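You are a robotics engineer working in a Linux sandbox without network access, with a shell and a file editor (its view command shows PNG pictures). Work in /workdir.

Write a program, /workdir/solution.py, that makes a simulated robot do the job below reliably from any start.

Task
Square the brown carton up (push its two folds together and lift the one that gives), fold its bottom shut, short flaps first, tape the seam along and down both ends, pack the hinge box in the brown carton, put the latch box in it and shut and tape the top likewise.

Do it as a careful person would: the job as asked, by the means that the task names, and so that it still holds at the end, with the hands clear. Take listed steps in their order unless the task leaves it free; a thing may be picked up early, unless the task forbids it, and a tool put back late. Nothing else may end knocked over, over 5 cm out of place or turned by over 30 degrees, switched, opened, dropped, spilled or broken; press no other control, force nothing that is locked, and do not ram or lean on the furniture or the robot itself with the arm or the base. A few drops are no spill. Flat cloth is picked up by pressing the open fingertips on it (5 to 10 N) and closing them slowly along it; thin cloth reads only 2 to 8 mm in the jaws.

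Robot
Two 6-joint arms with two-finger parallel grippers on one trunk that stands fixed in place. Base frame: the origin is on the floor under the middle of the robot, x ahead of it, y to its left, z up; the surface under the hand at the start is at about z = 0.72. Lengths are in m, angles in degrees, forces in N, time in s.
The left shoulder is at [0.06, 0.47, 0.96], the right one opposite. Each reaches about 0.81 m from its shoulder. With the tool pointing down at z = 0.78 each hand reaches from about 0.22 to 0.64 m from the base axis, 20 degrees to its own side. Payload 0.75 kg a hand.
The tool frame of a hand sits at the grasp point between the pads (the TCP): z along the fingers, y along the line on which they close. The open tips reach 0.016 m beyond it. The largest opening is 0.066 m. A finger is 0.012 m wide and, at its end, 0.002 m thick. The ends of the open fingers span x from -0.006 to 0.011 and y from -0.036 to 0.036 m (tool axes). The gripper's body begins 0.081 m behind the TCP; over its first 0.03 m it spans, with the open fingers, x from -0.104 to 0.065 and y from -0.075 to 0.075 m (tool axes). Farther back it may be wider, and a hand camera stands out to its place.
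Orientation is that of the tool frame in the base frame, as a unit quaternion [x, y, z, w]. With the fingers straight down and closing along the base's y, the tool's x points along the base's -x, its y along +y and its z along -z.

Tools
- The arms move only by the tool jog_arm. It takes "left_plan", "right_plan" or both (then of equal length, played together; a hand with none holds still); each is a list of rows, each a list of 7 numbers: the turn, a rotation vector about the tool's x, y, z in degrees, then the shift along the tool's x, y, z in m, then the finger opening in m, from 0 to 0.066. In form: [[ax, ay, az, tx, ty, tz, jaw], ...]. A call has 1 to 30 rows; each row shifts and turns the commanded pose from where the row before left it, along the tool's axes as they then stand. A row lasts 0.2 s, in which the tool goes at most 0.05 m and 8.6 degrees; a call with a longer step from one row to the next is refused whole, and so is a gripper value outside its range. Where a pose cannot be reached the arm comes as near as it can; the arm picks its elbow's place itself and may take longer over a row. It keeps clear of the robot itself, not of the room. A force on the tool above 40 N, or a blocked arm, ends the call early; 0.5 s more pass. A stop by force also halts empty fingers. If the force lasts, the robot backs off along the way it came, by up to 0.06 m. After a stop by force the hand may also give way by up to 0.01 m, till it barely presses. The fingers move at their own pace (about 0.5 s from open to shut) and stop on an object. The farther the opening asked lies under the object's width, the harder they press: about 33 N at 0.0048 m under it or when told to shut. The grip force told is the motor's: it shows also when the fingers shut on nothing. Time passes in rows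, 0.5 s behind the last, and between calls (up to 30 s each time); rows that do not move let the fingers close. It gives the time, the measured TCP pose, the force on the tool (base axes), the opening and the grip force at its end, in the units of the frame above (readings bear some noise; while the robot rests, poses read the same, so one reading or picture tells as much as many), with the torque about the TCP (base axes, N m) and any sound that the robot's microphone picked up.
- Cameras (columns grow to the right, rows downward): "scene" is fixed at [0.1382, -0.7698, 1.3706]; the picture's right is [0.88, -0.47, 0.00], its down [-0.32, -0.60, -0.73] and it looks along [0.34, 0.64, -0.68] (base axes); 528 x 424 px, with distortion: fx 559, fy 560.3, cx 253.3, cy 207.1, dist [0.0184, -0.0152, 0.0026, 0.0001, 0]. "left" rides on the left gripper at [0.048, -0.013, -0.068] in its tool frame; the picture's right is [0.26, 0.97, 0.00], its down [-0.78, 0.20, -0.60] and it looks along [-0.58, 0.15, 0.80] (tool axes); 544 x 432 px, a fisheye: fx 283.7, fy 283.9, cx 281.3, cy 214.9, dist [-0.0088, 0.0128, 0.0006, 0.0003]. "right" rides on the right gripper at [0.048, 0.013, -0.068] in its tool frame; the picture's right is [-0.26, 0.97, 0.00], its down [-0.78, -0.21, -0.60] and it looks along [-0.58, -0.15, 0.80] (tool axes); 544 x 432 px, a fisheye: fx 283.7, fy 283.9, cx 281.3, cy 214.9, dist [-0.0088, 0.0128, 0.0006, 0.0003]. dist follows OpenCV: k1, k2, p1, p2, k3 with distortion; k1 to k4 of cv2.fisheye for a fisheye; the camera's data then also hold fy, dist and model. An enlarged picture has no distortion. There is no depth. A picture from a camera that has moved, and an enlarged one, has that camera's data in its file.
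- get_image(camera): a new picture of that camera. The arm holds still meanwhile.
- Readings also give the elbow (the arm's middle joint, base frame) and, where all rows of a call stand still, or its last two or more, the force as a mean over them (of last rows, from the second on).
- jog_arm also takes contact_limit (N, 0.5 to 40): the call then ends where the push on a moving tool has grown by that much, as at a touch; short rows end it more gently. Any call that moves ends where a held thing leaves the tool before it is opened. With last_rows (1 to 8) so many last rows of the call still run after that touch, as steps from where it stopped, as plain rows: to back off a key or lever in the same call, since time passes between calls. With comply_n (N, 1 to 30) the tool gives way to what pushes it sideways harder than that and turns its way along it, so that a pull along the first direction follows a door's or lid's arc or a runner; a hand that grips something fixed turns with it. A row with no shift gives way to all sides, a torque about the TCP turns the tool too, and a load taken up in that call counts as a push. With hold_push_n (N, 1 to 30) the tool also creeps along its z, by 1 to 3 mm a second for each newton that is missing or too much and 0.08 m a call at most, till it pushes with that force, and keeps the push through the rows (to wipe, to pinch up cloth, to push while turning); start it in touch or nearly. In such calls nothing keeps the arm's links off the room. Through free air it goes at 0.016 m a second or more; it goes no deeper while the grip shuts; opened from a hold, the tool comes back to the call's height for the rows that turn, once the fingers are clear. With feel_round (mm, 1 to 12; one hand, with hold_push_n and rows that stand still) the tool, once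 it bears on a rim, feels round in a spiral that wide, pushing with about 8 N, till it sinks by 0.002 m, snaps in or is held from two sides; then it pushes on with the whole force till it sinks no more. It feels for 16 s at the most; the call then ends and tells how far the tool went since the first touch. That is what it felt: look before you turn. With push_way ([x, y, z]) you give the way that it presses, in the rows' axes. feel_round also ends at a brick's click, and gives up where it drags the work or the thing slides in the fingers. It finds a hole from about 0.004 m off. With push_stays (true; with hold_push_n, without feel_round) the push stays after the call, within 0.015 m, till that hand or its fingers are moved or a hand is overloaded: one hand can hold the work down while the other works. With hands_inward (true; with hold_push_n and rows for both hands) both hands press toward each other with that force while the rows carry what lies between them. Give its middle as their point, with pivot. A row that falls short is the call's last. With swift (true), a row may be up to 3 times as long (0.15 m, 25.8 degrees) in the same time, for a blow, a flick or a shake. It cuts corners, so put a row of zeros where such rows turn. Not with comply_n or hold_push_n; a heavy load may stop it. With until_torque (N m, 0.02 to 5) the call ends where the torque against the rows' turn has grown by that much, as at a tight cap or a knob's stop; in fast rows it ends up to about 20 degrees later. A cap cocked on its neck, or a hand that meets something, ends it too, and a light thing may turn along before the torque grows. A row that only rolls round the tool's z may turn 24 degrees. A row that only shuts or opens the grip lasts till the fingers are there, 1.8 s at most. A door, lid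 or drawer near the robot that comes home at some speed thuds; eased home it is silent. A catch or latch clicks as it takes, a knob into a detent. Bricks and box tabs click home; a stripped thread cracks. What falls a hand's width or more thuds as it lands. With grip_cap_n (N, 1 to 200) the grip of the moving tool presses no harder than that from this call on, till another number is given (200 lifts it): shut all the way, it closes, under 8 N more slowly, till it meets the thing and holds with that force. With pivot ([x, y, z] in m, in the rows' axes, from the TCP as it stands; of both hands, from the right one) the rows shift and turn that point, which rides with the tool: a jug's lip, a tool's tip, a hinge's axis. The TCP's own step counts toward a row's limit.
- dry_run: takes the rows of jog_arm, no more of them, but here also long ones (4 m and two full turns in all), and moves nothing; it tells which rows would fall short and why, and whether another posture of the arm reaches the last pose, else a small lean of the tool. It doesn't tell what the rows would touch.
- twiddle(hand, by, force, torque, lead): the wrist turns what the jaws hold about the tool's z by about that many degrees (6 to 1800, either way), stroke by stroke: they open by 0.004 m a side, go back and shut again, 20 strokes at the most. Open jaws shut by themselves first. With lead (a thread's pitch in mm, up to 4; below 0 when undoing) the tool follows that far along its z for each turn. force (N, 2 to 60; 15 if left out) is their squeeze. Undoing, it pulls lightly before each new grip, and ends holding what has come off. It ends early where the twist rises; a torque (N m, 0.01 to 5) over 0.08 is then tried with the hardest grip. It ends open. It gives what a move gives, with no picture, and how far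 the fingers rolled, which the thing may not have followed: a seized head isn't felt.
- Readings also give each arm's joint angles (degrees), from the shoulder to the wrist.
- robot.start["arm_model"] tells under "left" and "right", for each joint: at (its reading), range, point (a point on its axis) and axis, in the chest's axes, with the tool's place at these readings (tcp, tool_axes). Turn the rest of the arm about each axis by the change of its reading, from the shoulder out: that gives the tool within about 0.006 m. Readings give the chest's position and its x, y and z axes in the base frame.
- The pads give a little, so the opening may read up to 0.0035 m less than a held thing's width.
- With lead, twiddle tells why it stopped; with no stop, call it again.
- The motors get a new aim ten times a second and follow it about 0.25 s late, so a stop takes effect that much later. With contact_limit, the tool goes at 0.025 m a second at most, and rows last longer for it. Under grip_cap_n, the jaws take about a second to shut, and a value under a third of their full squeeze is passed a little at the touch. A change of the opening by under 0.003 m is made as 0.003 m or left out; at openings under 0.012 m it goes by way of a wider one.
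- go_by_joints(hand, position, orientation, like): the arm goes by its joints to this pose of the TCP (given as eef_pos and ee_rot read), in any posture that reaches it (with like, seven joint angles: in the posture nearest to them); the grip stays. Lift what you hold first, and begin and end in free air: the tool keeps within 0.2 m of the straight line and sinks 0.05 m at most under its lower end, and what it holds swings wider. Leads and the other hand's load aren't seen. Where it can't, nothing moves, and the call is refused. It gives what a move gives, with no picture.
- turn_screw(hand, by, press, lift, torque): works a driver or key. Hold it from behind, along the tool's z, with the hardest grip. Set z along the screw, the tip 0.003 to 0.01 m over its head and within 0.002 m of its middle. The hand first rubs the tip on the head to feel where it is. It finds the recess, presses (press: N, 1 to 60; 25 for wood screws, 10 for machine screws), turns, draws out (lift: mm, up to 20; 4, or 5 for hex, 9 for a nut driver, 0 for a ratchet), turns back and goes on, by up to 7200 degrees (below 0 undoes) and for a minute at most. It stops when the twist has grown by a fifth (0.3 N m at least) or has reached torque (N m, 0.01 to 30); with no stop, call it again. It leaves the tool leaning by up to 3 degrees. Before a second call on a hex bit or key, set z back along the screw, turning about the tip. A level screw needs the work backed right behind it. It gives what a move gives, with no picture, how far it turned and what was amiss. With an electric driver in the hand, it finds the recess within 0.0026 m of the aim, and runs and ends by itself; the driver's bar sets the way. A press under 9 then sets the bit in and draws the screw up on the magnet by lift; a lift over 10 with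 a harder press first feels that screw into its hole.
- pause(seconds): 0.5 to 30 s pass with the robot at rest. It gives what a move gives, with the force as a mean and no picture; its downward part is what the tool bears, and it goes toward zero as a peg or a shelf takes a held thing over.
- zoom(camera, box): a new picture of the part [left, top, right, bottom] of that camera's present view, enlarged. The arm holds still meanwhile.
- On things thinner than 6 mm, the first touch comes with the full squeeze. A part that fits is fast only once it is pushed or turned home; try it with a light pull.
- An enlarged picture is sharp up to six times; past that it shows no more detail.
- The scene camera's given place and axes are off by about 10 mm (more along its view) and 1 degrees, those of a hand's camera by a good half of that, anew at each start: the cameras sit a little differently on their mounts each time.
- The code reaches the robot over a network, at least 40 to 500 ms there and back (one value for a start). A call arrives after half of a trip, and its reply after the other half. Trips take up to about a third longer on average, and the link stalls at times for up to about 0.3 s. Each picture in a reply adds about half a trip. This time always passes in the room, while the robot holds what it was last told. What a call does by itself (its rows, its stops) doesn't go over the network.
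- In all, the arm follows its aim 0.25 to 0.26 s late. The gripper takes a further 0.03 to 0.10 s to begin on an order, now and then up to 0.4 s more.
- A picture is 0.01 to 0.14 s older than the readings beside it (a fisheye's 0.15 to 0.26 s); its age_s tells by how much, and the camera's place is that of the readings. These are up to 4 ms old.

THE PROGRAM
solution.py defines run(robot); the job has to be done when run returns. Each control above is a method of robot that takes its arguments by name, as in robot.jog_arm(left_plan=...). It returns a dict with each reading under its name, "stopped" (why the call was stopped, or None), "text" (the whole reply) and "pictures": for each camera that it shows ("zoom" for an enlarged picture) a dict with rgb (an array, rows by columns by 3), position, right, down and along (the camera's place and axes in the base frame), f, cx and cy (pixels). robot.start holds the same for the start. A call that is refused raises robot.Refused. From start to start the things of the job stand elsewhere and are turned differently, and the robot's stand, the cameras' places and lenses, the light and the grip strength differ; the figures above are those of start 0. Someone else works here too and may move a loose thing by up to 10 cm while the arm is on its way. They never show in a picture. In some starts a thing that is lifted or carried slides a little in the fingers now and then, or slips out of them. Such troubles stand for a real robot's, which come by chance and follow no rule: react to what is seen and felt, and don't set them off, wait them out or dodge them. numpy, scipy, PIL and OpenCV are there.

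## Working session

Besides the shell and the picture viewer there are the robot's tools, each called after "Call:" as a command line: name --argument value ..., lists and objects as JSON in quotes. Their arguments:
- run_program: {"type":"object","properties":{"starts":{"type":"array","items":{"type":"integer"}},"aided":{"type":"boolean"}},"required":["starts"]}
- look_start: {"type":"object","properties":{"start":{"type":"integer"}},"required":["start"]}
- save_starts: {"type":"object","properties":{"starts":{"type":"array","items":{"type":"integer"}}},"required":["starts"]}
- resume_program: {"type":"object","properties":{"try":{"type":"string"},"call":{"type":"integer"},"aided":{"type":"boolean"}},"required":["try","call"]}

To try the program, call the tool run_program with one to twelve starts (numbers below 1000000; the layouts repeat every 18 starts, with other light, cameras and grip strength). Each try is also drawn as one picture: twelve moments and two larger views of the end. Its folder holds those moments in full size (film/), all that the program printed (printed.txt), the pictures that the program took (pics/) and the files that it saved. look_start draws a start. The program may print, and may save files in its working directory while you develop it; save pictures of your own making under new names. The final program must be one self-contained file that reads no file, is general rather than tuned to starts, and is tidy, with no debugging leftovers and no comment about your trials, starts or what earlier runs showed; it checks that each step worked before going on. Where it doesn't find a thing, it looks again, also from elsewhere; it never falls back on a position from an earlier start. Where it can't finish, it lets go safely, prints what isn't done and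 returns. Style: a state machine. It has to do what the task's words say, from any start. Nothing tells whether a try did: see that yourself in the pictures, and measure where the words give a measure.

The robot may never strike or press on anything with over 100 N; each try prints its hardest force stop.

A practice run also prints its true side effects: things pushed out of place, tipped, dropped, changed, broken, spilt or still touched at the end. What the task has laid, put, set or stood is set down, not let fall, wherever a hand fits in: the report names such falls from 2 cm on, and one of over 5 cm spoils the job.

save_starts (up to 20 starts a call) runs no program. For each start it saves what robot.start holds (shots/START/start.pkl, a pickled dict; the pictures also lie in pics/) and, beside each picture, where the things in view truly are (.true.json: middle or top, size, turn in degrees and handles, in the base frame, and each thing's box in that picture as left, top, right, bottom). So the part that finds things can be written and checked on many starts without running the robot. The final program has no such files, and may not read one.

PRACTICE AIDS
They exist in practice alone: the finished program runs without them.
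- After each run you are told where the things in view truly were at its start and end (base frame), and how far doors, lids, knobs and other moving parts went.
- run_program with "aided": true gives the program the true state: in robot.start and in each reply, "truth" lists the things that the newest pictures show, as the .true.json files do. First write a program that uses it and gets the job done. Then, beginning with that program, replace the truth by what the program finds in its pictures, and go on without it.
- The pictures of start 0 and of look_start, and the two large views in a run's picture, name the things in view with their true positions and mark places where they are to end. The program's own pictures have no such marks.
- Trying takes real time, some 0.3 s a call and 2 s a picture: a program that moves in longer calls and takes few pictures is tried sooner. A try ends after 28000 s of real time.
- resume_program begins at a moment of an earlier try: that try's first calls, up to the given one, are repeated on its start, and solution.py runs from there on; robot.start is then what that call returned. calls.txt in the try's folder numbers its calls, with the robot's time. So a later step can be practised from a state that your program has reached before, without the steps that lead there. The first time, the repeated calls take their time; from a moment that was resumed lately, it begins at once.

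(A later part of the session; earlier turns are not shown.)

```bash
cd /workdir/fin; cat m8_skills.py m9_job.py
```

```text
# ---------------------------------------------------------------- what the hands do

FLAT_PLACE, FOLD_PLACE, TAPE_PLACE, GUN_PLACE = (0.41, -0.03, 90), (0.345, 0.03, 90), (0.355, -0.13, 132), (0.43, -0.55, 8)
BOX_PLACES = [(0.3, 0.33, 0), (0.3, 0.33, 180)] + [(0.54, 0.3, heading) for heading in range(0, 360, 45)]
BOTH_SHUT = {hand: SHUT for hand in SIDE}
BOTH_OPEN = {hand: OPEN for hand in SIDE}
HAND_AT = {side: hand for hand, side in SIDE.items()}
NO_PUSH = {hand: NO_FORCE for hand in SIDE}


def each(make):
    """Something for each hand, made from its side."""
    return {hand: make(side) for hand, side in SIDE.items()}


def steps(start, end, longest):
    return np.linspace(start, end, 1 + max(1, math.ceil(abs(end - start) / longest)))


def drag_flat(arms, start, end):
    """Draws the flat carton over the table with the open fingertips."""
    frames = [blend(on_table(start), on_table(end), share) for share in np.linspace(0, 1, 9)]
    for along in (-0.02, -0.07, -0.12):
        path = [frame @ at([along, 0, 0.0128], rz(-90) @ DOWN) for frame in frames]
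        if all(easy_joints('right', raised(hand, up), 0.58) is not None for hand in path for up in (0, HOVER)):
            break
    else:
        raise StepFailed('the flat carton is out of reach')
    arms.swing({'right': [raised(path[0], HOVER)]}, jaw={'right': OPEN}, hold=2)
    confirm(arms.picture('right'), flat_faces(start), 'card', 'flat carton')
    arms.move({'right': [raised(path[0], 0.012)]}, step=0.02, free=True)
    arms.move({'right': [raised(path[0], 0.004), path[0], path[0]]}, step=0.005, push={'right': -7 * UP})
    arms.move({'right': path[1:]}, step=0.012, turn=4)
    arms.move({'right': [path[-1], raised(path[-1], 0.005)]}, push=NO_PUSH)
    arms.move({'right': [raised(path[-1], HOVER)]})


def square(arms, place):
    """Pushes the flat carton's two folds together, lifts the one that gives and bends it over till it stays square."""
    frame = on_table(place)
    axes = {'left': pointing([-0.85, 0, -1], [1, 0, -0.85]), 'right': pointing([0.8, 0, -1], [1, 0, 0.8])}

    def tip_at(hand, point):
        return frame @ at(point, axes[hand])

    def tip(hand):
        return apply(inverse(frame) @ arms[hand].pose, TIP)

    def beside(distance, z):
        return {hand: [tip_at(hand, [side * distance, 0, z])] for hand, side in SIDE.items()}

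    arms.swing(beside(0.21, 0.16), jaw=BOTH_SHUT)
    arms.move(beside(0.21, 0.015), step=0.02, free=True)
    arms.move(beside(0.21, -0.003), step=0.005, push=each(lambda side: -5 * UP), hold=2)
    height = {'left': tip('left')[2] + 0.0015, 'right': tip('right')[2] + 0.0067}
    arms.move({hand: [tip_at(hand, [side * 0.205, 0, height[hand] + 0.002])] for hand, side in SIDE.items()},
              step=0.004, push=NO_PUSH, free=True)
    aims = {'left': np.array([0.192, 0, height['left']]), 'right': np.array([-0.194, 0, height['right']])}
    while aims['right'][0] - tip('right')[0] < 0.011 or aims['right'][0] < -0.19:
        if aims['right'][0] > -0.14:
            raise StepFailed('the fingertips missed the folds of the flat carton')
        for hand, inward in (('left', -0.002), ('right', 0.004)):
            aims[hand] += [inward, -0.2 * tip(hand)[1], 0.4 * (height[hand] - tip(hand)[2])]
        arms.move({hand: [tip_at(hand, aim)] for hand, aim in aims.items()}, hold=1)
    crease = np.array([tip('right')[0] + 2 * SHORT, aims['right'][1], height['right'] - 0.0055])

    def arc(radius, *angles):
        return [tip_at('right', crease + radius * np.array([-cos(angle), 0, sin(angle)])) for angle in angles]

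    arms.move({'right': [tip_at('right', aims['right'] + 0.006 * UP), *arc(crease[0] - aims['right'][0], 14)]}, step=0.002)
    arms.move({'right': arc(0.145, 22) + arc(0.147, 30, 45, 55, 65, 75, 85),
               'left': [tip_at('left', [0.186, 0, height['left']])]}, step=0.008)
    arms.move({'left': [tip_at('left', [0.21, 0, 0.01]), tip_at('left', [0.21, 0, 0.16])]}, step=0.02)
    arms.move({'right': arc(0.148, 95, 105, 115, 125, 131, 137)}, step=0.008)
    arms.pause(3)
    arms.move({'right': arc(0.152, 120, 105, 90) + arc(0.19, 80)}, step=0.008)
    arms.move({'right': [raised(arms['right'].aim, 0.06)]})


def clamp(arms, hold, way, jaw, force):
    """Carries the carton between both hands, which press on its end walls.

    hold(side, stage, gap) is a hand's pose at a stage from 0 to 1; way is a list of stages and of lifts.
    """
    def through(*points):
        return each(lambda side: [raised(hold(side, stage, gap), lift) for stage, gap, lift in points])

    def inward(stage):
        return each(lambda side: force * unit(hold(side, stage, 0)[:3, 3] - hold(side, stage, 0.01)[:3, 3]))

    arms.swing(through((0, 0.035, 0.15)), jaw=jaw)
    arms.move(through((0, 0.022, 0)), free=True)
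    arms.move(through((0, 0.002, 0)), step=0.008, free=True)
    arms.move(through(*[(0, 0, 0)] * 3), push=inward(0))
    arms.move(through((way[0][0], 0, way[0][1])), step=0.004)
    arms.move(through(*[(stage, 0, lift) for stage, lift in way[1:]]), step=0.013, turn=4.5, push=inward(1))
    arms.move(through((1, 0, 0)), step=0.004)
    arms.move(through((1, 0, 0), (1, 0, 0), (1, 0.025, 0)), step=0.01, push=NO_PUSH)
    arms.move(through((1, 0.035, 0.15)))


def shove(arms, mouth, place):
    end = raised(on_table(place), mouth[2, 3] - TABLE)
    clamp(arms, lambda side, stage, gap: blend(mouth, end, stage) @ shoving(side, gap),
          [(stage, 0.006) for stage in np.linspace(0, 1, 7)], BOTH_SHUT, 13)


def turn_over(arms, start, end, tilts, axis, ends):
    def hold(side, stage, gap):
        tilt = tilts[0] + (tilts[1] - tilts[0]) * stage
        return blend(on_table(start), on_table(end), stage) @ turning(side, tilt, axis, ends, gap)

    stages = steps(0, 1, 10 / abs(tilts[1] - tilts[0]))
    clamp(arms, hold, [(stage, 0.016 if 0 < stage < 1 else 0.012) for stage in stages], {'left': SHUT, 'right': OPEN}, 12)


def sweep_flaps(arms, mouth, touch, start, end, force, step):
    """Both hands follow a pair of flaps from one angle to another, pushing harder and harder up to that force."""
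    arms.move(each(lambda side: [mouth @ touch(side, angle)[0] for angle in steps(start, end, 15)[1:]]), step=step,
              push=each(lambda side: force * mouth[:3, :3] @ touch(side, end)[1]))


def withdraw(arms, mouth, outward, up):
    arms.move(each(lambda side: [shifted(arms[HAND_AT[side]].aim, mouth[:3, :3] @ [side * outward, 0, up])]))


def spread_longs(arms, mouth, angle):
    """Bends the long flaps outward, so that the hands fit in between them."""
    arms.swing(each(lambda side: [raised(mouth @ spreading_long(side, 20)[0], 0.07)]), jaw=BOTH_SHUT)
    arms.move(each(lambda side: [mouth @ spreading_long(side, 20)[0]]), free=True)
    sweep_flaps(arms, mouth, spreading_long, 20, -angle, 6, 0.01)
    arms.pause(4)
    sweep_flaps(arms, mouth, spreading_long, -angle, -0.3 * angle, 0, 0.02)
    withdraw(arms, mouth, 0.03, 0.08)


def fold_shorts(arms, mouth):
    """Folds the short flaps in and well past level, so that they spring back to level."""
    arms.swing(each(lambda side: [raised(mouth @ folding_short(side, 0, 0.03)[0], 0.08)]), jaw=BOTH_SHUT)
    arms.move(each(lambda side: [mouth @ folding_short(side, 0, 0.02)[0]]), free=True)
    sweep_flaps(arms, mouth, folding_short, 0, 90, 6, 0.01)
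    sweep_flaps(arms, mouth, folding_short, 90, 145, 13, 0.008)
    arms.pause(5)
    sweep_flaps(arms, mouth, folding_short, 145, 75, 0, 0.012)
    withdraw(arms, mouth, 0.04, 0.1)


def fold_longs(arms, mouth, angles):
    start = dict(zip((-1, 1), angles))
    outside = each(lambda side: mouth @ folding_long(side, start[side], 0.016, FLAP + 0.006)[0])
    arms.swing(each(lambda side: [shifted(outside[HAND_AT[side]], mouth[:3, :3] @ [side * 0.05, 0, 0.045])]), jaw=BOTH_SHUT)
    arms.move({hand: [target] for hand, target in outside.items()}, step=0.015, free=True)
    angle = min(angles)
    for end, force in ((25, 5), (60, 8), (91, 11)):
        if end > angle:
            sweep_flaps(arms, mouth, folding_long, angle, end, force, 0.008)
            angle = end
    arms.pause(5)
    sweep_flaps(arms, mouth, folding_long, angle, 35, 0, 0.01)
    withdraw(arms, mouth, 0.06, 0.08)


def shut_on(arms, hand, name, width):
    arms.move(jaw={hand: SHUT}, hold=4)
    check_grip(arms, hand, name, width)


def check_grip(arms, hand, name, width):
    if abs(arms[hand].gap - width) > 0.005:
        raise StepFailed(f'the {name} is not in the jaws')


def take_box(arms, box, place, ends, **how):
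    """Takes hold of a box, after a last look from close by. Returns the poses for taking it and for setting it down."""
    take, _ = carrying(box, place, ends, **how)
    arms.swing({'left': [backed(take, HOVER)]}, jaw={'left': OPEN}, hold=2)
    place = locate(box, arms.picture('left'), place)
    if place is None:
        raise StepFailed(f'the {box.name} is not where it was')
    take, put = carrying(box, place, ends, **how)
    arms.swing({'left': [backed(take, HOVER - 0.01)]})
    arms.move({'left': [backed(take, 0.04)]}, step=0.02, free=True)
    arms.settle('left')
    arms.move({'left': [take]}, step=0.012)
    shut_on(arms, 'left', box.name, box.size[1])
    return take, put


def park_box(arms, box, place, spots):
    take, put = take_box(arms, box, place, [on_table(spot) for spot in spots])
    arms.move({'left': [raised(take, 0.044)]}, step=0.015)
    arms.swing({'left': [raised(blend(take, put, share), 0.044) for share in (0.33, 0.67, 1)]}, step=0.025)
    check_grip(arms, 'left', box.name, box.size[1])
    arms.move({'left': [raised(put, 0.01), put]}, step=0.008)
    arms.move(jaw={'left': OPEN}, hold=3)
    arms.move({'left': [backed(put, HOVER)]})


def pack_box(arms, box, place, bed):
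    """Sets a box down on its bed in the carton."""
    take, put = take_box(arms, box, place, [bed], tilts=(14,), along=0.014)
    above = pose([*put[:2, 3], put[2, 3] - bed[2, 3] + 0.9], put[:3, :3])
    arms.move({'left': [raised(take, 0.18)]}, step=0.025)
    arms.swing({'left': [above]}, step=0.025, hold=2)
    check_grip(arms, 'left', box.name, box.size[1])
    arms.picture('left')
    arms.settle('left')
    arms.move({'left': [raised(put, 0.02)]}, step=0.015)
    arms.move({'left': [put]}, step=0.005)
    arms.move(jaw={'left': 0.062}, hold=3)
    arms.move({'left': [raised(above, 0.03)]}, step=0.02, hold=2)
    arms.picture('left')


def to_handle(place, grip):
    """The way of the right hand to the gun's handle."""
    return [gun_frame(place) @ shifted(grip, by) for by in ([-0.02, 0, 0.16], [-0.02, 0, 0.06], [-0.012, 0, 0.012], 0)]


def take_gun(arms, place, grip):
    way = to_handle(place, grip)
    arms.swing({'right': way[:1]}, jaw={'right': 0.06}, hold=2)
    confirm(arms.picture('right'), GUN.shape(place), GUN.colour, GUN.name)
    arms.move({'right': way[1:2]}, free=True)
    arms.settle('right')
    arms.move({'right': way[2:]}, step=0.015)
    shut_on(arms, 'right', GUN.name, HANDLE)


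def leave_gun(arms, place, grip):
    arms.move(jaw={'right': 0.06}, hold=3)
    arms.move({'right': to_handle(place, grip)[-2::-1]}, step=0.025)


def slide_gun(arms, start, end):
    take_gun(arms, start, SLIDING_GRIP)
    first, last = (gun_frame(place) @ SLIDING_GRIP for place in (start, end))
    arms.move({'right': [raised(first, 0.002), raised(last, 0.002), last]}, step=0.008, turn=4)
    leave_gun(arms, end, SLIDING_GRIP)


def lift_gun(arms, place):
    take_gun(arms, place, TAPING_GRIP)
    arms['right'].weight = (GUN_WEIGHT * UP, apply(inverse(TAPING_GRIP), [0.02, 0, 0]))
    lying_there = gun_frame(place) @ TAPING_GRIP
    arms.move({'right': [raised(lying_there, 0.02)]}, step=0.005)
    arms.move({'right': [raised(lying_there, 0.15)]}, step=0.015, hold=2)
    check_grip(arms, 'right', GUN.name, HANDLE)
    arms.picture('right')


def lay_gun(arms, place):
    lying_there = gun_frame(place) @ TAPING_GRIP
    arms.swing({'right': [raised(lying_there, 0.15)]}, step=0.025)
    arms.move({'right': [raised(lying_there, 0.015)]}, step=0.015)
    arms.move({'right': [lying_there]}, step=0.004)
    arms['right'].weight = (NO_FORCE, TIP)
    arms.move({'right': [lying_there] * 2})
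    leave_gun(arms, place, TAPING_GRIP)


def run_tape(arms, mouth):
    """Rolls the gun up the right end, along the seam and down the left end, while the left hand holds the flaps."""
    wall, top = END + ROLLER_RADIUS, 0.017

    def roll(force, *points):
        arms.move({'right': [mouth @ rolling(*point) @ TAPING_GRIP for point in points]}, step=0.006, turn=4,
                  push={'right': mouth[:3, :3] @ force})

    arms.swing({'right': [mouth @ rolling(-wall - 0.06, 0.03, -30) @ TAPING_GRIP]}, step=0.02, hold=2)
    check_grip(arms, 'right', GUN.name, HANDLE)
    arms.picture('left')
    arms.picture('right')
    arms.swing({'left': [mouth @ straddling(0.06, 0.14), mouth @ straddling(0.02, 0.075)]}, jaw={'left': OPEN})
    arms.move({'left': [mouth @ straddling(0.02, 0.007)]}, step=0.01, push={'left': -11 * UP})
    arms['right'].contact = apply(inverse(TAPING_GRIP), ROLLER)
    roll(NO_FORCE, (-wall - 0.02, -0.035, -38), (-wall - 0.002, -0.035, -38))
    roll((7, 0, 0), (-wall, -0.035, -38))
    roll((7.5, 0, 0), (-wall, -0.008, -38))
    roll(NO_FORCE, (-wall - 0.001, 0.004, -34), (-0.121, 0.016, -28), (-0.112, 0.02, -22), (-0.103, 0.019, -18))
    roll((0, 0, -6), (-0.102, top, -18))
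    roll((1, 0, -6), (-0.055, top, -3))
    arms.move({'left': [mouth @ straddling(0.02, 0.015), mouth @ straddling(0.03, 0.05)]}, step=0.008, push={'left': NO_FORCE})
    arms.swing({'left': [mouth @ beside_seam(0.04)]}, jaw={'left': SHUT})
    arms.move({'left': [mouth @ beside_seam(0.007)]}, step=0.008, push={'left': -9 * UP})
    roll((1, 0, -6), (-0.01, top, 8), (0.03, top, 18), (0.07, top, 27), (0.102, top, 34))
    roll(NO_FORCE, (0.113, 0.019, 40), (0.123, 0.014, 46), (wall + 0.003, 0.002, 52), (wall + 0.001, -0.01, 52))
    roll((-7, 0, 0), (wall, -0.011, 52))
    roll((-7.5, 0, 0), (wall, -0.035, 52))
    roll(NO_FORCE, (wall, -0.035, 52), (wall + 0.015, -0.035, 48))
    roll(NO_FORCE, (wall + 0.035, 0, 30), (wall + 0.035, 0.05, 10), (wall + 0.03, 0.11, 0))
    arms['right'].contact = TIP
    held = arms['left'].aim
    arms.move({'left': [held, held, shifted(held, [0.02, 0.05, 0.08])]}, push={'left': NO_FORCE})


# ---------------------------------------------------------------- the job

class State(Enum):
    """The steps of the job. Each looks first: it goes on if its aim is reached, else it acts and is entered again."""
    CALIBRATE = 'finding the flat carton'
    PARK_BOXES = 'making room'
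    FETCH_FLAT = 'drawing the flat carton near'
    READY_GUN = 'laying the tape gun ready'
    RECALIBRATE = 'measuring the flat carton'
    SQUARE = 'squaring the carton up'
    STAND_UP = 'standing the carton up'
    SPREAD = 'opening the long flaps'
    PACK = 'packing the boxes'
    FOLD_SHORTS = 'folding the short flaps'
    FOLD_LONGS = 'folding the long flaps'
    TAPE = 'taping the seam'
    TURN_OVER = 'turning the carton over'
    RETURN_GUN = 'putting the tape gun back'
    DONE = 'done'


LOOKOUTS = {'left': [(0.42, 0.17), (0.3, 0.22), (0.54, 0.27), (0.5, 0.02), (0.32, 0.0)],
            'right': [(0.43, -0.52), (0.33, -0.55), (0.52, -0.45), (0.42, -0.65)]}


class Job:
    def __init__(self, robot):
        self.arms = Arms(robot)
        self.calibration = Calibration({hand: self.arms[hand].mount for hand in SIDE})
        self.state = State.CALIBRATE
        self.visits = Counter()
        self.places = {}
        self.flat = self.gun_home = self.carton = None
        self.guesses, self.views = [], []
        self.end = 'bottom'
        self.packed = []

    # ------------------------------------------------------------ looking

    def rest(self, *hands):
        self.arms.swing({hand: [REST] for hand in hands or SIDE})

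    def view(self, hand, target, way=(0.15, 0, -1), distance=0.36):
        self.arms.swing({hand: [viewpoint(hand, self.arms[hand].mount, target, way, distance)]}, jaw={hand: OPEN}, hold=2)
        return self.arms.picture(hand)

    def tour(self, poses):
        """Looks at the flat carton from all sides, and so learns the errors of the arms."""
        self.rest()
        views = []
        for hand in SIDE:
            for q in poses[hand]:
                self.arms.swing({hand: [np.array(q, float)]}, jaw={hand: OPEN}, hold=2)
                views.append(self.arms.picture(hand))
            self.rest(hand)
        self.flat = self.calibration.add(views)
        for hand in SIDE:
            self.arms[hand].set_errors(*self.calibration.errors(hand, self.calibration.values))

    def find(self, *things):
        """Looks for things where they were last, then from elsewhere."""
        hand = 'right' if GUN in things else 'left'
        known = [self.places[thing][:2] for thing in things if thing in self.places]
        missing = list(things)
        for target in known + LOOKOUTS[hand]:
            view = self.view(hand, (*target, TABLE + 0.02))
            for thing in list(missing):
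                place = locate(thing, view)
                if place is not None:
                    self.places[thing] = place
                    missing.remove(thing)
            if not missing:
                return
        raise StepFailed(f'the {missing[0].name} is not to be seen')

    def find_flat(self):
        view = self.view('right', (*self.flat[:2], TABLE), (0.3, 0.5, -1), 0.4)
        self.flat = locate_flat(view, self.flat)

    def look(self):
        """Finds out how the carton stands, unless that is known. Returns the frame of its mouth."""
        aims = list(self.guesses)
        for _ in range(4):
            if not aims:
                break
            aim = aims.pop(0)
            target, heading = (*aim.place[:2], TABLE + aim.height), aim.place[2]
            self.arms.swing(each(lambda side: [viewpoint(HAND_AT[side], self.arms[HAND_AT[side]].mount, target,
                                                         rz(heading) @ [-0.6 * side, -0.1, -0.8], 0.38)]), jaw=BOTH_OPEN, hold=2)
            self.views = [self.arms.picture(hand) for hand in SIDE]
            found = locate_carton(self.views, self.guesses)
            if found and near(found.place, aim.place, 0.05, 25):
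                self.carton, self.guesses, aims = found, [], []
            elif found:
                self.guesses.insert(0, found)
                aims.insert(0, found)
        if self.guesses:
            raise StepFailed('the carton is not to be seen as it should stand')
        return self.carton.mouth

    def expect(self, **changes):
        """Notes what the next action should make of the carton."""
        self.guesses = [replace(self.carton, **changes), self.carton]

    def bring_to(self, place, distance, angle):
        """Returns the frame of the carton's mouth, once the carton stands at that place."""
        for _ in range(3):
            mouth = self.look()
            if near(self.carton.place, place, distance, angle):
                return mouth
            self.expect(place=place)
            shove(self.arms, mouth, place)
        raise StepFailed('the carton does not come to its place')

    # ------------------------------------------------------------ the states

    def calibrate(self):
        self.tour(WIDE_TOUR)
        return State.PARK_BOXES

    def park_boxes(self):
        boxes = (HINGE_BOX, LATCH_BOX)
        self.find(*boxes)
        for box in sorted(boxes, key=lambda box: -self.places[box][1]):
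            if not self.parked(box):
                self.park(box)
                return State.PARK_BOXES
        self.rest('left')
        return State.FETCH_FLAT

    def parked(self, box):
        return any(near(self.places[box], spot, 0.02, 25) for spot in BOX_PLACES)

    def park(self, box):
        others = [self.places[other] for other in (HINGE_BOX, LATCH_BOX) if other != box and other not in self.packed]
        spots = [spot for spot in BOX_PLACES if all(math.dist(spot[:2], other[:2]) > 0.125 for other in others)]
        park_box(self.arms, box, self.places.pop(box), spots)

    def fetch_flat(self):
        self.find_flat()
        if near(self.flat, FLAT_PLACE, 0.015, 5):
            return State.READY_GUN
        start, turn = self.flat, wrap(FLAT_PLACE[2] - self.flat[2])
        self.flat = np.array([*FLAT_PLACE[:2], start[2] + np.clip(turn, -50, 50)])
        drag_flat(self.arms, start, self.flat)
        return State.FETCH_FLAT

    def move_gun(self, place, distance, angle):
        """Says whether the gun lies at that place, and slides it there if not."""
        self.find(GUN)
        start = self.places[GUN]
        if near(start, place, distance, angle):
            return True
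        self.places[GUN] = np.array(place, float)
        slide_gun(self.arms, start, place)
        if self.gun_home is None:
            self.gun_home = start
        return False

    def ready_gun(self):
        if not self.move_gun(GUN_PLACE, 0.02, 8):
            return State.READY_GUN
        if self.gun_home is None:
            self.gun_home = self.places[GUN]
        return State.RECALIBRATE

    def recalibrate(self):
        self.tour(CLOSE_TOUR)
        return State.SQUARE if near(self.flat, FLAT_PLACE, 0.025, 8) else State.FETCH_FLAT

    def square(self):
        if self.carton is None:
            square(self.arms, self.flat)
            self.carton = Carton((*apply(on_table(self.flat), [SHORT, 0, 0])[:2], self.flat[2]), ON_SIDE)
            self.expect()
            return State.SQUARE
        self.look()
        return State.STAND_UP

    def stand_up(self):
        self.look()
        if self.carton.height == ON_FLAPS:
            return State.SPREAD
        start = self.carton.place
        self.expect(place=FOLD_PLACE, height=ON_FLAPS)
        turn_over(self.arms, start, FOLD_PLACE, (-90, 0), (-0.017, 0), (-ON_FLAPS, ON_FLAPS))
        return State.STAND_UP

    def spread(self):
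        mouth = self.bring_to(FOLD_PLACE, 0.025, 10)
        bend, enough = (50, -15) if self.end == 'bottom' else (72, -32)
        if max(self.carton.longs) < enough:
            return State.FOLD_SHORTS if self.end == 'bottom' else State.PACK
        self.expect(longs=(24 - bend, 24 - bend))
        spread_longs(self.arms, mouth, bend)
        return State.SPREAD

    def pack(self):
        for box in (HINGE_BOX, LATCH_BOX):
            if box not in self.packed:
                self.bring_to(FOLD_PLACE, 0.025, 10)
                floor = CARD + sum(other.size[2] for other in self.packed)
                bed = on_table(self.carton.place) @ pose([0, -0.005, floor], rz(-90))
                self.rest('right')
                self.arms.swing({'left': [REST]})
                self.find(box)
                self.expect()
                pack_box(self.arms, box, self.places[box], bed)
                self.packed.append(box)
                return State.PACK
        return State.FOLD_SHORTS

    def fold_shorts(self):
        mouth = self.bring_to(FOLD_PLACE, 0.025, 10)
        if min(self.carton.shorts) > 72:
            return State.FOLD_LONGS
        self.expect(shorts=(86, 86))
        fold_shorts(self.arms, mouth)
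        return State.FOLD_SHORTS

    def fold_longs(self):
        mouth = self.bring_to(FOLD_PLACE, 0.025, 10)
        angles = self.carton.longs
        if min(angles) > 38:
            return State.TAPE
        self.expect(longs=(53, 53))
        fold_longs(self.arms, mouth, angles)
        return State.FOLD_LONGS

    def tape(self):
        mouth = self.bring_to(TAPE_PLACE, 0.015, 5)
        if self.carton.shut and min(tape_tints(self.views, mouth)) > 0.15:
            return State.TURN_OVER if self.end == 'bottom' else State.RETURN_GUN
        self.rest('right')
        if not self.move_gun(GUN_PLACE, 0.03, 12):
            return State.TAPE
        lift_gun(self.arms, self.places[GUN])
        self.expect(shut=True)
        run_tape(self.arms, mouth)
        lay_gun(self.arms, GUN_PLACE)
        self.rest('right')
        return State.TAPE

    def turn_over(self):
        self.look()
        if self.carton.height == ON_BOTTOM:
            self.end = 'top'
            return State.SPREAD
        self.bring_to(FOLD_PLACE, 0.025, 10)
        start = self.carton.place
        self.expect(place=FOLD_PLACE, height=ON_BOTTOM, shorts=(0, 0), longs=(0, 0), shut=False)
        turn_over(self.arms, start, FOLD_PLACE, (0, -180), (0, -0.0145), (-ON_FLAPS, ON_BOTTOM + CARD / 2))
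        return State.TURN_OVER

    def return_gun(self):
        self.rest()
        if not self.move_gun(self.gun_home, 0.015, 8):
            return State.RETURN_GUN
        self.rest()
        return State.DONE

    # ------------------------------------------------------------ running

    def recover(self):
        """Ends any push, sets down what is held, and draws the hands clear."""
        arms = self.arms
        for hand in SIDE:
            arms[hand].contact = TIP
        arms.move(push=NO_PUSH)
        for hand in SIDE:
            held = arms[hand].jaw == SHUT and arms[hand].gap > 0.012
            clear = backed(arms[hand].aim, 0.02)
            if arms[hand].pose[2, 3] < 0.98:
                arms.move({hand: [clear, raised(clear, 0.98 - clear[2, 3])]}, step=0.015)
            if held and hand == 'right':
                lay_gun(arms, GUN_PLACE)
            elif held:
                raise RuntimeError('box held')
            arms[hand].weight = (NO_FORCE, TIP)
        self.rest()
        if self.carton and not self.guesses:
            self.expect()

    def step(self):
        self.visits[self.state, self.end] += 1
        if self.visits[self.state, self.end] > 6:
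            raise RuntimeError('too many visits')
        try:
            self.state = getattr(self, self.state.name.lower())()
        except StepFailed as failure:
            print(f'While {self.state.value}: {failure}.')
            self.recover()


def run(robot):
    job = Job(robot)
    while job.state != State.DONE:
        job.step()
```

```bash
cd /workdir/fin; cat dev0.py dev1.py cfg.py x4.py mk.sh L.sh V.py; cat lib.py; ls /workdir /workdir/runs | tail -40
```

```text
import pickle,time
np.set_printoptions(precision=4, suppress=True, linewidth=170)
_f=open('log.txt','a')
def log(*a): _f.write(' '.join(map(str,a))+'\n'); _f.flush()
class D: n=0; truth={}; seen=set(); views=[]; last=None; tag=''
_call=Arms.call
def call(self,control,**kw):
    r=_call(self,control,**kw); D.n+=1; D.last=r; D.seen=set()
    for t in r.get('truth') or []: D.truth[t['name']]=t; D.seen.add(t['name'])
    for l in r['text'].split('\n'):
        if l.startswith(('heard','right hand','left hand')) and 'rip' not in l: log('  h',D.n,l[:140])
    return r
Arms.call=call
_pic=Arms.picture
def picture(self,hand):
    v=_pic(self,hand); pickle.dump((dict(vars(v)),D.tag,{k:D.truth[k] for k in D.seen}),open('view_%03d.pkl'%D.n,'wb')); return v
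Arms.picture=picture
def miss(a,h): return (a[h].pose[:3,3]-a[h].aim[:3,3])*1000
# development wrapper: logging, resume, truth comparison
import os,traceback
CFG=dict(resume=None,override=False,stop=None)
exec(open('/workdir/fin/cfg.py').read())
ROWS=CFG.get('rows',30)
def true_carton(old):
    t=D.truth; P=[];Q=[]; A2,B2=LONG+CARD/2,SHORT+CARD/2
    def add(n,k,p):
        if n in D.fresh and k in t[n]: P.append(p); Q.append(t[n][k])
    add('brown carton','centre',[0,-B2,0])
    for w,p in (('left',[A2,0]),('right',[-A2,0]),('back',[0,B2]),('front',[0,-B2])):
        add('brown carton %s wall'%w,'centre',p+[0]); h=SHORT_HINGE if w in('left','right') else LONG_HINGE
        add('brown carton %s top flap'%w,'pivot',p+[h]); add('brown carton %s bottom flap'%w,'pivot',p+[-h])
    if len(P)<4: return None
    P=np.array(P,float);Q=apply(D.G,Q); R=Rotation.align_vectors(Q-Q.mean(0),P-P.mean(0))[0].as_matrix(); c=Q.mean(0)-R@P.mean(0)
    flipx=R[:2,0]@[cos(old.place[2]),sin(old.place[2])]<0; x=-R[:,0] if flipx else R[:,0]; head=np.degrees(np.arctan2(x[1],x[0]))
    e='top' if R[2,2]>0 else 'bottom'; g=lambda w: t.get('brown carton %s %s flap'%(w,e),{}).get('now',np.nan)
    sh=(g('right'),g('left')) if flipx else (g('left'),g('right')); lo=(g('back'),g('front')) if np.cross(UP,x)@R[:,1]>0 else (g('front'),g('back'))
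    hs=(ON_SIDE,) if abs(R[2,2])<0.5 else (ON_FLAPS,ON_BOTTOM); h=min(hs,key=lambda h:abs(c[2]-TABLE-h))
    D.R=R; D.c=c; D.ctilt=(round(c[2]-TABLE-h,4),R[2].round(2))
    return Carton((c[0],c[1],head),h,t['brown carton left wall']['now'],sh,lo,min(lo)>88)
def fmt(c): return 'x %.4f y %.4f h %.1f z %.3f sh %.1f S %.0f %.0f L %.0f %.0f'%(*c.place,c.height,c.shear,*c.shorts,*c.longs)
_lc=locate_carton; _fc=fit_carton
def fit_carton(*a):
    r=_fc(*a); D.q.append(round(r[0],2)); return r
def locate_carton(views,guesses):
    D.fresh=D.seen|D.before; expected=guesses[0]; tr=true_carton(expected) if D.truth else None; D.q=[]
    pickle.dump((vars(expected),tr and vars(tr)),open('look_%03d.pkl'%D.n,'wb'))
    if CFG['override'] and tr: log(D.n,'  true',fmt(tr),*D.ctilt); return tr
    c=_lc(views,guesses); o=''
    if c and tr:
        d=c.values-tr.values; d[3]=abs(c.shear-90)-abs(tr.shear-90)
        if c.shut: d[4:]=0
        o='err %.1f %.1f h %.1f sh %.0f F %.0f %.0f %.0f %.0f'%(*d[:2]*1e3,*d[2:])
        if abs(d[:2]).max()>0.003 or abs(d[2])>2 or abs(d[3:]).max()>8 or c.height!=tr.height or c.shut!=tr.shut or abs(D.ctilt[0])>0.002: o+=' !! %s'%(D.ctilt,)
    log(D.n,'  carton',fmt(c) if c else '!! None '+(fmt(tr)+str(D.ctilt) if tr else ''),'q',*D.q,o); return c
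_tt=tape_tints
def tape_tints(*a):
    r=_tt(*a); log('    tints',np.round(r,2)); return r
def print(*a): log('  !!',D.n,*a); __builtins__['print'](*a) if isinstance(__builtins__,dict) else __builtins__.print(*a)
_call3=Arms.call; D.pos={}; D.rel={}
def call3(self,control,**kw):
    r=_call3(self,control,**kw)
    for n in ('hinge box','latch box','red tape gun','brown carton'):
        if n in D.seen:
            t=D.truth[n]; c=np.array(t['centre']); h='right' if 'gun' in n else 'left'; a=self[h]
            rel=apply(inverse(a.pose)@D.G,c)
            if n!='brown carton' and a.jaw==0 and abs(a.gap-{'h':0.0475,'l':0.0445,'r':0.0235}[n[0]])<(0.006 if h=='right' else 0.0014) and np.linalg.norm(rel)<0.1:
                o=D.rel.get(n)
                if o is None or D.n>o[1]+3 or np.abs(rel-o[0]).max()>0.004: log(D.n,'  held',n,(rel*1e3).round().astype(int),'tilt',t['tilt'],'gap %.4f'%a.gap); o=D.rel[n]=[rel,0]
                o[1]=D.n
            elif n!='brown carton' and n in D.pos and np.linalg.norm(c-D.pos[n])>0.008: log(D.n,'  now',n,D.pos[n],'->',c,'yaw',t['yaw'],'tilt',t['tilt'])
            D.pos[n]=c
    if CFG.get('trace') and D.tag.startswith(CFG['trace']) and control=='jog_arm':
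        T=D.truth; c=T['brown carton']; log(D.n,'tr',c['centre'],c['yaw'],c['tilt'],'sh',T['brown carton left wall']['now'],*['%s %s F%s'%(h[0],(apply(self[h].pose,TIP)*1e3).round().astype(int),np.round(r[h+'_wrist_force']).astype(int)) for h in SIDE])
    return r
Arms.call=call3
_pic2=Arms.picture
def picture2(self,hand):
    D.before=D.lastpic; v=_pic2(self,hand); D.lastpic=set(D.seen); return v
Arms.picture=picture2; D.lastpic=set(); D.G=pose()
NAMES={'hinge box':'hinge box','latch box':'latch box','tape gun':'red tape gun'}
def true_place(name):
    t=D.truth[name]; T=D.G@on_table([*t['centre'][:2],t['yaw']]); return np.array([T[0,3],T[1,3],np.degrees(np.arctan2(T[1,0],T[0,0]))])
_loc=locate
def locate(thing,view,about=None):
    p=_loc(thing,view,about); n=NAMES[thing.name]; o=''
    if n in D.seen:
        t=true_place(n); o='true %s z %.3f tilt %s'%(t.round(3),D.truth[n]['centre'][2],D.truth[n]['tilt'])
        if p is not None: o+=' err %.1f %.1f %.1f'%(*((p-t)[:2]*1e3),wrap(p[2]-t[2],thing.period))
    log(D.n,'  locate',thing.name,None if p is None else p.round(3),o); return p
_conf=confirm
def confirm(view,blocks,colour,name):
    log(D.n,'  confirm',name,agreement(view,blocks,colour,9)); _conf(view,blocks,colour,name)
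def flat_true():
    c=D.truth['brown carton']; return np.r_[apply(pose(c['centre'],rz(c['yaw'])),[0.075,0,0])[:2],c['yaw']+180]
_tour=Job.tour
def tour(self,poses):
    _tour(self,poses); o=''
    if D.truth: D.G=on_table(self.flat)@inverse(on_table(flat_true())); o=((self.flat-flat_true())*[1e3,1e3,1]).round(1)
    log(D.n,'  flat',self.flat,o)
Job.tour=tour
_move=Arms.move
def move(self,paths=None,jaw=None,push=None,**kw):
    import inspect
    try: _move(self,paths,jaw,push,**kw)
    finally:
        fr=[f for f in inspect.stack(0)[1:5] if f.function not in ('swing','settle','move','sweep_flaps','roll','withdraw')][0]
        hs=[h for h in SIDE if h in (paths or {}) or h in (jaw or {}) or h in (push or {})]
        _m.write('%d %s:%d '%(D.n,fr.function,fr.lineno)+' | '.join('%s tip %s miss %s F %s gap %.4f'%(h[0],apply(self[h].pose,TIP).round(4),((apply(self[h].pose,self[h].contact)-apply(self[h].aim,self[h].contact))*1e3).round(1),np.round(D.last.get(h+'_wrist_force',0)),self[h].gap) for h in hs)+'\n'); _m.flush()
Arms.move=move; _m=open('moves.txt','a')
_step=Job.step
def step(self):
    r=self.arms.robot; self.arms.robot=None; P=D.states.setdefault(D.n,pickle.dumps((plain(self),D.G,D.truth))); self.arms.robot=r
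    pickle.dump(D.states,open('states.pkl','wb')); D.tag=self.state.name+'/'+self.end
    log('[%d]'%D.n,D.tag,'t=%s'%(D.last or {}).get('clock',''))
    D.steps=getattr(D,'steps',0)+1
    if CFG['stop'] and D.tag.startswith(CFG['stop']) or D.steps>CFG.get('steps',999): self.state=State.DONE; return
    _step(self)
Job.step=step; D.states={}
def plain(o):
    if isinstance(o,(State,Thing)): return ('@',type(o).__name__,o.name)
    if type(o).__name__ in ('Job','Arms','Arm','Calibration','View','Match','Outline','Carton'):
        return ('#',type(o).__name__,{k:plain(v) for k,v in vars(o).items() if k!='layers'})
    if isinstance(o,dict): return ('{',type(o).__name__,[(plain(k),plain(v)) for k,v in o.items()])
    if isinstance(o,(list,tuple)): return ('[',type(o).__name__,[plain(v) for v in o])
    return o
def rich(o):
    if not isinstance(o,tuple): return o
    k,n,v=o
    if k=='@': return State[v] if n=='State' else {t.name:t for t in (HINGE_BOX,LATCH_BOX,GUN)}[v]
    if k=='#':
        c=globals()[n]; x=c.__new__(c); vars(x).update({a:rich(b) for a,b in v.items()})
        if n=='View': x.layers={}
        return x
    if k=='{': d={rich(a):rich(b) for a,b in v}; return Counter(d) if n=='Counter' else d
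    return (tuple if n=='tuple' else list)(rich(a) for a in v)
_init=Job.__init__
def init(self,robot):
    if not CFG['resume']: return _init(self,robot)
    run_,n=CFG['resume']; S=pickle.load(open(f'/workdir/runs/{run_}/states.pkl','rb')); D.states={k:v for k,v in S.items() if k<=n}
    try: _init(self,type('R',(),{'start':pickle.load(open('/workdir/shots/0/start.pkl','rb'))}))
    except Exception: traceback.print_exc()
    p,D.G,D.truth=pickle.loads(S[n]); vars(self).update(vars(rich(p))); self.arms.robot=robot; D.n=n
Job.__init__=init
_run=run
def run(robot):
    try: _run(robot)
    except Exception: log(traceback.format_exc()); print(traceback.format_exc()[-300:])
CFG.update(resume=('067_start2',158),steps=1,variants=[(0.0005,0.0045),(0.0005,0.0065),(0.0005,0.008),(0.002,0.0065),(0.0005,0.003),(0.0005,0.0095),(0.0035,0.008),(0.0005,0.0045)])
def square(arms, place):
    axes = {'left': pointing([-0.85, 0, -1], [1, 0, -0.85]), 'right': pointing([0.8, 0, -1], [1, 0, 0.8])}
    sh=lambda: D.truth['brown carton left wall']['now']
    first=True
    for hl,hr in CFG['variants']:
        T=D.G@on_table(flat_true()); frame=on_table((T[0,3],T[1,3],np.degrees(np.arctan2(T[1,0],T[0,0]))))
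        def tip_at(hand, point): return frame @ at(point, axes[hand])
        def tip(hand): return apply(inverse(frame) @ arms[hand].pose, TIP)
        def beside(distance, z): return {hand: [tip_at(hand, [side * distance, 0, z])] for hand, side in SIDE.items()}
        if first:
            arms.swing(beside(0.21, 0.16), jaw=BOTH_SHUT)
            arms.move(beside(0.215, 0.015), step=0.02, free=True)
            arms.move(beside(0.215, -0.003), step=0.005, push=each(lambda side: -5 * UP), hold=2)
            floor={h:tip(h)[2] for h in SIDE}; first=False; log('floor',floor)
        height = {'left': floor['left'] + hl, 'right': floor['right'] + hr}
        aims = {h:np.array([s*0.21,0,height[h]+0.002]) for h,s in SIDE.items()}
        arms.move({h:[tip_at(h,a)] for h,a in aims.items()},step=0.004,push=NO_PUSH,free=True)
        for i in range(7):
            for h,s in SIDE.items(): aims[h]+=[-s*0.0045,-0.2*tip(h)[1],(0.7 if i<5 else 0)*(height[h]-tip(h)[2])]
            arms.move({h:[tip_at(h,a)] for h,a in aims.items()},hold=1)
            if i==4: got={h:round((tip(h)[2]-floor[h])*1e3,1) for h in SIDE}
        aims['right'][0]+=0.004
        arms.move({'right':[tip_at('right',aims['right'])]})
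        base=aims['right'].copy(); aims['right'][2]+=0.035
        arms.move({'right':[tip_at('right',aims['right'])]},step=0.004)
        out=[]
        for i in range(14):
            F=[int(abs(D.last[h+'_wrist_force'][1])) for h in SIDE]; lag=(aims['right'][0]-tip('right')[0]+tip('left')[0]-aims['left'][0])*1e3
            out.append('%d/%d,%d'%(lag,*F))
            if sh()>3.5 or max(F)>31: break
            aims['left'][0]-=0.002; aims['right'][0]+=0.003
            arms.move({h:[tip_at(h,a)] for h,a in aims.items()})
        log('V',hl,hr,got,'sh',sh(),'tilt',D.truth['brown carton']['tilt'],'z',round(tip('right')[2],3),*out[-4:])
        arms.move({'right':[tip_at('right',base),tip_at('right',[-0.215,0,0.012])],'left':[tip_at('left',[0.18,0,height['left']]),tip_at('left',[0.215,0,0.012])]},step=0.005)
        log('  after',sh(),flat_true())
    raise RuntimeError('end')
#!/bin/bash
cd /workdir/fin; cat m[0-9]_*.py "$@" > ../solution.py; python3 -m py_compile ../solution.py
#!/bin/bash
# L.sh START [RUN] : log of a run, shortened
cd /workdir/runs; n=${2:-$(ls -d [0-9]*|tail -1|cut -d_ -f1)}; for d in ${n}_start${1:-*}; do echo "== $d"; grep -v -E '^\s+(File "solution.py", line [0-9]+, in (run|step|move)|~|try: _|job.step|_step|self.state =)' $d/log.txt | grep -v -E '^\s+[~^]+$' | tr -s ' ' | cut -c1-150; done
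from lib import *
ims=[]; cols=int(sys.argv[1])
for a in sys.argv[2:]:
    if 'start' in a: vs={int(v.name):v for v in load(a)}; continue
    v=vs[int(a)]; im=v.rgb[:,:,::-1].copy(); cv2.putText(im,v.name+' '+v.hand+' '+v.tag,(60,20),0,0.6,(0,255,255),1); ims.append(im)
mont(ims,'/tmp/a.png',cols,min(544,1600//cols))
import pickle,sys,glob,json,time
for _m in sorted(glob.glob('/workdir/fin/m[0-9]_*.py')): exec(compile(open(_m).read(),_m,'exec'))
np.set_printoptions(precision=4,suppress=True,linewidth=170)
sys.path.insert(0,'/workdir'); from mont import mont
class Fake:
    class Refused(Exception): pass
    def __init__(s,n): s.start=pickle.load(open(f'/workdir/shots/{n}/start.pkl','rb'))
def startview(n,h):
    a=Arms(Fake(n)); return View(h,a.robot.start['pictures'][h],a[h].reading,a[h].pose,a[h].mount,a[h].gap)
def load(run,tag=None):
    out=[]
    for f in sorted(glob.glob(f'/workdir/runs/{run}/view_*.pkl')):
        d,t,tr=pickle.load(open(f,'rb')); v=View.__new__(View); vars(v).update(d); v.tag=t; v.truth=tr; v.name=f[-7:-4]; v.layers={}
        if tag is None or t in tag: out.append(v)
    return out
def truths(vs):
    t={}
    for v in vs: t.update(v.truth)
    return t

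def flat_true(t):
    c=t['brown carton']; return np.r_[apply(pose(c['centre'],rz(c['yaw'])),[0.075,0,0])[:2],c['yaw']+180]
def loadcal(run,tag=None):
    vs=load(run,tag); m,x,G=pickle.load(open(f'/workdir/runs/{run}/cal.pkl','rb')); c=Calibration(m); c.correct(vs,x); return vs,G
def mine(G,t):
    T=G@on_table([*t['centre'][:2],t['yaw']]); return np.array([T[0,3],T[1,3],np.degrees(np.arctan2(T[1,0],T[0,0]))])
def draw(v,blocks,col=(0,255,0),im=None,crop=None,s=3):
    if im is None: im=cv2.resize(v.rgb[:,:,::-1],None,fx=s,fy=s,interpolation=cv2.INTER_CUBIC)
    o=outline(blocks,v.pose[:3,3],0.004); P=o.points(blocks); U=(v.pixels(P)+0.5)*s-0.5
    for u in U[v.shows(P)]: cv2.circle(im,tuple(map(int,u.round())),1,col,-1)
    if crop:
        c=np.clip((U.min(0)+U.max(0))/2,crop*s,np.array([544,432])*s-crop*s).astype(int); im=im[c[1]-crop*s:c[1]+crop*s,c[0]-crop*s:c[0]+crop*s]
    return im
def mk(d):
    d=dict(d); d.pop('seen',0); d.setdefault('shut',min(d['longs'])>88); return Carton(**d)
def looks(run):
    vs={int(v.name):v for v in load(run)}; out=[]
    for f in sorted(glob.glob(f'/workdir/runs/{run}/look_*.pkl')):
        n=int(f[-7:-4]); e,t=pickle.load(open(f,'rb'))
        if n in vs and n-1 in vs: out.append((n,[vs[n-1],vs[n]],mk(e),t and mk(t)))
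    return out
def fmt(c): return 'x %.4f y %.4f h %.1f z %.3f sh %.1f S %.0f %.0f L %.0f %.0f'%(*c.place,c.height,c.shear,*c.shorts,*c.longs)
042_start0
043_start0
044_start0
045_start0
046_start0
047_start0
048_start0
049_start0
050_start0
051_start0
052_start0
053_start0
054_start0
055_start0
056_start0
057_start0
058_start0
059_start0
059_start10
059_start11
059_start12
059_start13
059_start17
059_start3
059_start8
060_start0
061_start0
062_start0
063_start0
064_start0
065_start0
066_start0
067_start1
067_start2
067_start3
067_start4
067_start5
067_start6
068_start2
069_start2
```

```bash
cd /workdir/runs/069_start2; cat log.txt | cut -c1-200 | head -20; sed -n 1,62p moves.txt | cut -d' ' -f1,3- | tr -s ' ' | sed 's/gap [0-9.]*//g' | cut -c1-170 | awk 'NR%2==1'
```

```text
[158] SQUARE/bottom t=
floor {'left': np.float64(-0.0012897397544201165), 'right': np.float64(-0.00045025180763649114)}
V 0.0005 0.0045 {'left': np.float64(0.5), 'right': np.float64(4.3)} sh 2.0 tilt 5 z 0.034 64/15,17 69/20,16 74/23,21 79/25,23
  after 2.0 [ 0.4235  0.0083 95.    ]
V 0.0005 0.0065 {'left': np.float64(0.7), 'right': np.float64(6.6)} sh 2.0 tilt 0 z 0.04 22/6,5 22/6,5 23/8,4 22/8,5
  after 2.0 [ 0.4248  0.0464 96.    ]
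212   now latch box [0.541 0.299 0.737] -> [0.545 0.328 0.737] yaw 84.0 tilt 0
V 0.0005 0.008 {'left': np.float64(0.9), 'right': np.float64(9.0)} sh 11.3 tilt 1 z 0.037 24/15,12 29/18,16 35/21,18 38/22,18
  after 2.0 [ 0.4221  0.0816 97.    ]
228   now latch box [0.545 0.331 0.737] -> [0.551 0.358 0.737] yaw 74.0 tilt 0
  !! 245 While squaring the carton up: the arm was stopped: stopped in row 1 (left hand): the force on the tool passed its limit at 40 N (the readings are from after the stop); the commanded pose is n
[249] SQUARE/bottom t=476.7
159 l tip [0.4029 0.1782 0.8796] miss [ 0.8 2.4 -0.4] F [2. 0. 5.]  | r tip [ 0.4289 -0.2451 0.8784] miss [-0.2 -1.7 -1.6] F [-9. -3. 2.] 
161 l tip [0.4013 0.1814 0.7187] miss [-0.5 0.7 1.7] F [-20. 14. 29.]  | r tip [ 0.4287 -0.2488 0.7195] miss [-0.7 -0.5 2.5] F [-16. -7. 25.] 
163 l tip [0.4036 0.1694 0.7217] miss [ 1.3 -1.8 1.7] F [-5. 4. 4.]  | r tip [ 0.4324 -0.2397 0.726 ] miss [ 3.9 -0.8 2. ] F [-8. -3. 5.] 
165 l tip [0.4038 0.1643 0.7194] miss [1. 2.1 1.2] F [-9. 11. 12.]  | r tip [ 0.4275 -0.2297 0.7216] miss [ 0.4 0.3 -2.4] F [-5. -2. 2.] 
167 l tip [0.4048 0.155 0.7192] miss [2. 1.8 1.3] F [-8. 8. 7.]  | r tip [ 0.4269 -0.221 0.7239] miss [ 0. -0. -2.9] F [-2. -2. -5.] 
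169 l tip [0.407 0.151 0.7193] miss [4.1 6.8 1.3] F [-9. 14. 10.]  | r tip [ 0.429 -0.2184 0.7237] miss [ 2.5 -6.4 -3. ] F [-7. -9. 4.] 
171 r tip [ 0.4303 -0.2162 0.7593] miss [ 4. -8.2 -2.4] F [ 9. -3. -8.] 
173 l tip [0.4091 0.1494 0.7192] miss [6. 9.2 1.3] F [-11. 20. 14.]  | r tip [ 0.431 -0.2168 0.7596] miss [ 5.1 -14.8 -2.1] F [ -5. -16. -1.] 
175 l tip [0.4115 0.149 0.7194] miss [ 8.1 12.7 1.4] F [-14. 25. 21.]  | r tip [ 0.4367 -0.2171 0.7604] miss [ 11.3 -21.1 -1.3] F [ -7. -22. 6.] 
177 l tip [0.4113 0.1489 0.7196] miss [ 7.6 16.6 1.6] F [-4. 5. 3.]  | r tip [ 0.4384 -0.2173 0.7574] miss [ 13.3 -27.2 -4.3] F [-3. -4. 2.] 
179 l tip [0.4127 0.1487 0.7194] miss [ 8.8 20.4 1.5] F [-5. 10. 6.]  | r tip [ 0.4399 -0.2175 0.7569] miss [ 15.2 -33.5 -4.8] F [-5. -9. 3.] 
181 l tip [0.4139 0.1487 0.7192] miss [ 9.7 24.5 1.3] F [-10. 16. 10.]  | r tip [ 0.4437 -0.2177 0.7566] miss [ 19.3 -39.6 -5.1] F [ -8. -17. 4.] 
183 l tip [0.4161 0.1484 0.7196] miss [11.7 28.2 1.7] F [-14. 23. 14.]  | r tip [ 0.4452 -0.218 0.756 ] miss [ 21.2 -46. -5.7] F [ -7. -21. 5.] 
185 l tip [0.4187 0.1484 0.7194] miss [14. 32.1 1.5] F [-16. 30. 16.]  | r tip [ 0.45 -0.2183 0.7544] miss [ 26.4 -52.2 -7.3] F [ -7. -27. 7.] 
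187 l tip [0.4116 0.2328 0.7287] miss [ 6.7 12.4 7.5] F [ 2. -3. 3.]  | r tip [ 0.4558 -0.2233 0.7274] miss [ 9.4 -25.8 -0.7] F [-10. -3. 3.] 
189 l tip [0.408 0.2183 0.7194] miss [4. 7. 4.9] F [-8. 6. 11.]  | r tip [ 0.4501 -0.1997 0.726 ] miss [ 6.7 -11. -1.4] F [-4. -3. 5.] 
191 l tip [0.4097 0.2099 0.7193] miss [6. 7.7 5.2] F [-7. 6. 10.]  | r tip [ 0.447 -0.1913 0.7258] miss [ 5.6 -11.4 -1.8] F [-6. -3. 5.] 
193 l tip [0.4109 0.2025 0.719 ] miss [8. 9.3 5. ] F [-5. 10. 15.]  | r tip [ 0.4461 -0.1818 0.725 ] miss [ 5.9 -10.8 -2.7] F [-8. -4. 6.] 
195 r tip [ 0.4461 -0.1749 0.7254] miss [ 6.9 -12.4 -2.4] F [-8. -4. 5.] 
197 l tip [0.4109 0.1947 0.7194] miss [8.2 8.2 5.3] F [-6. 8. 13.]  | r tip [ 0.4435 -0.1708 0.7629] miss [ 4.6 -11.3 0.2] F [ 4. 1. -4.] 
199 l tip [0.4108 0.1913 0.7194] miss [7.7 8.7 5.3] F [-6. 8. 10.]  | r tip [ 0.4466 -0.1654 0.765 ] miss [ 8.4 -11.9 2.2] F [-10. -4. 2.] 
201 l tip [0.4107 0.1867 0.7194] miss [7.2 8.1 5.4] F [-7. 6. 10.]  | r tip [ 0.444 -0.16 0.7611] miss [ 6.4 -12.4 -1.7] F [-8. -5. 5.] 
203 l tip [0.4115 0.183 0.7196] miss [7.6 8.4 5.6] F [-7. 8. 13.]  | r tip [ 0.4433 -0.1537 0.7608] miss [ 6.2 -12.1 -2. ] F [-8. -5. 4.] 
205 l tip [0.4131 0.1792 0.7194] miss [8.7 8.6 5.4] F [-8. 7. 12.]  | r tip [ 0.4437 -0.1493 0.7597] miss [ 7.2 -13.6 -3. ] F [-9. -5. 5.] 
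207 l tip [0.4133 0.1757 0.7194] miss [8.6 9. 5.4] F [-7. 6. 10.]  | r tip [ 0.4428 -0.143 0.7599] miss [ 6.9 -13.3 -2.9] F [-8. -5. 5.] 
209 l tip [0.4129 0.1715 0.7194] miss [7.8 8.8 5.4] F [-8. 8. 11.]  | r tip [ 0.4423 -0.1376 0.7594] miss [ 7. -13.8 -3.3] F [-9. -5. 5.] 
211 l tip [0.4071 0.2325 0.7319] miss [ 2.7 7.1 -0.1] F [ 8. -4. -10.]  | r tip [ 0.4521 -0.2123 0.7327] miss [ 5.2 -9.8 0.7] F [ 9. 4. -9.] 
213 l tip [0.4029 0.2582 0.7193] miss [1. 4.5 1.6] F [-6. 3. 7.]  | r tip [ 0.4522 -0.1593 0.7281] miss [ 2.8 -4.7 -1.4] F [-9. -5. 5.] 
215 l tip [0.4047 0.249 0.7194] miss [2.4 4.4 1.8] F [-5. 4. 7.]  | r tip [ 0.4508 -0.1507 0.7281] miss [ 2.9 -5. -0.4] F [-8. -5. 5.] 
217 l tip [0.4059 0.2414 0.7196] miss [3.1 5.8 2.2] F [-7. 4. 8.]  | r tip [ 0.4488 -0.1425 0.7285] miss [ 2.2 -5.6 0.7] F [-9. -5. 6.] 
219 l tip [0.4074 0.2334 0.7192] miss [4.3 6.8 1.8] F [-8. 7. 10.]  | r tip [ 0.4488 -0.1344 0.7281] miss [ 3.3 -6.5 0.3] F [-9. -6. 5.] 
```

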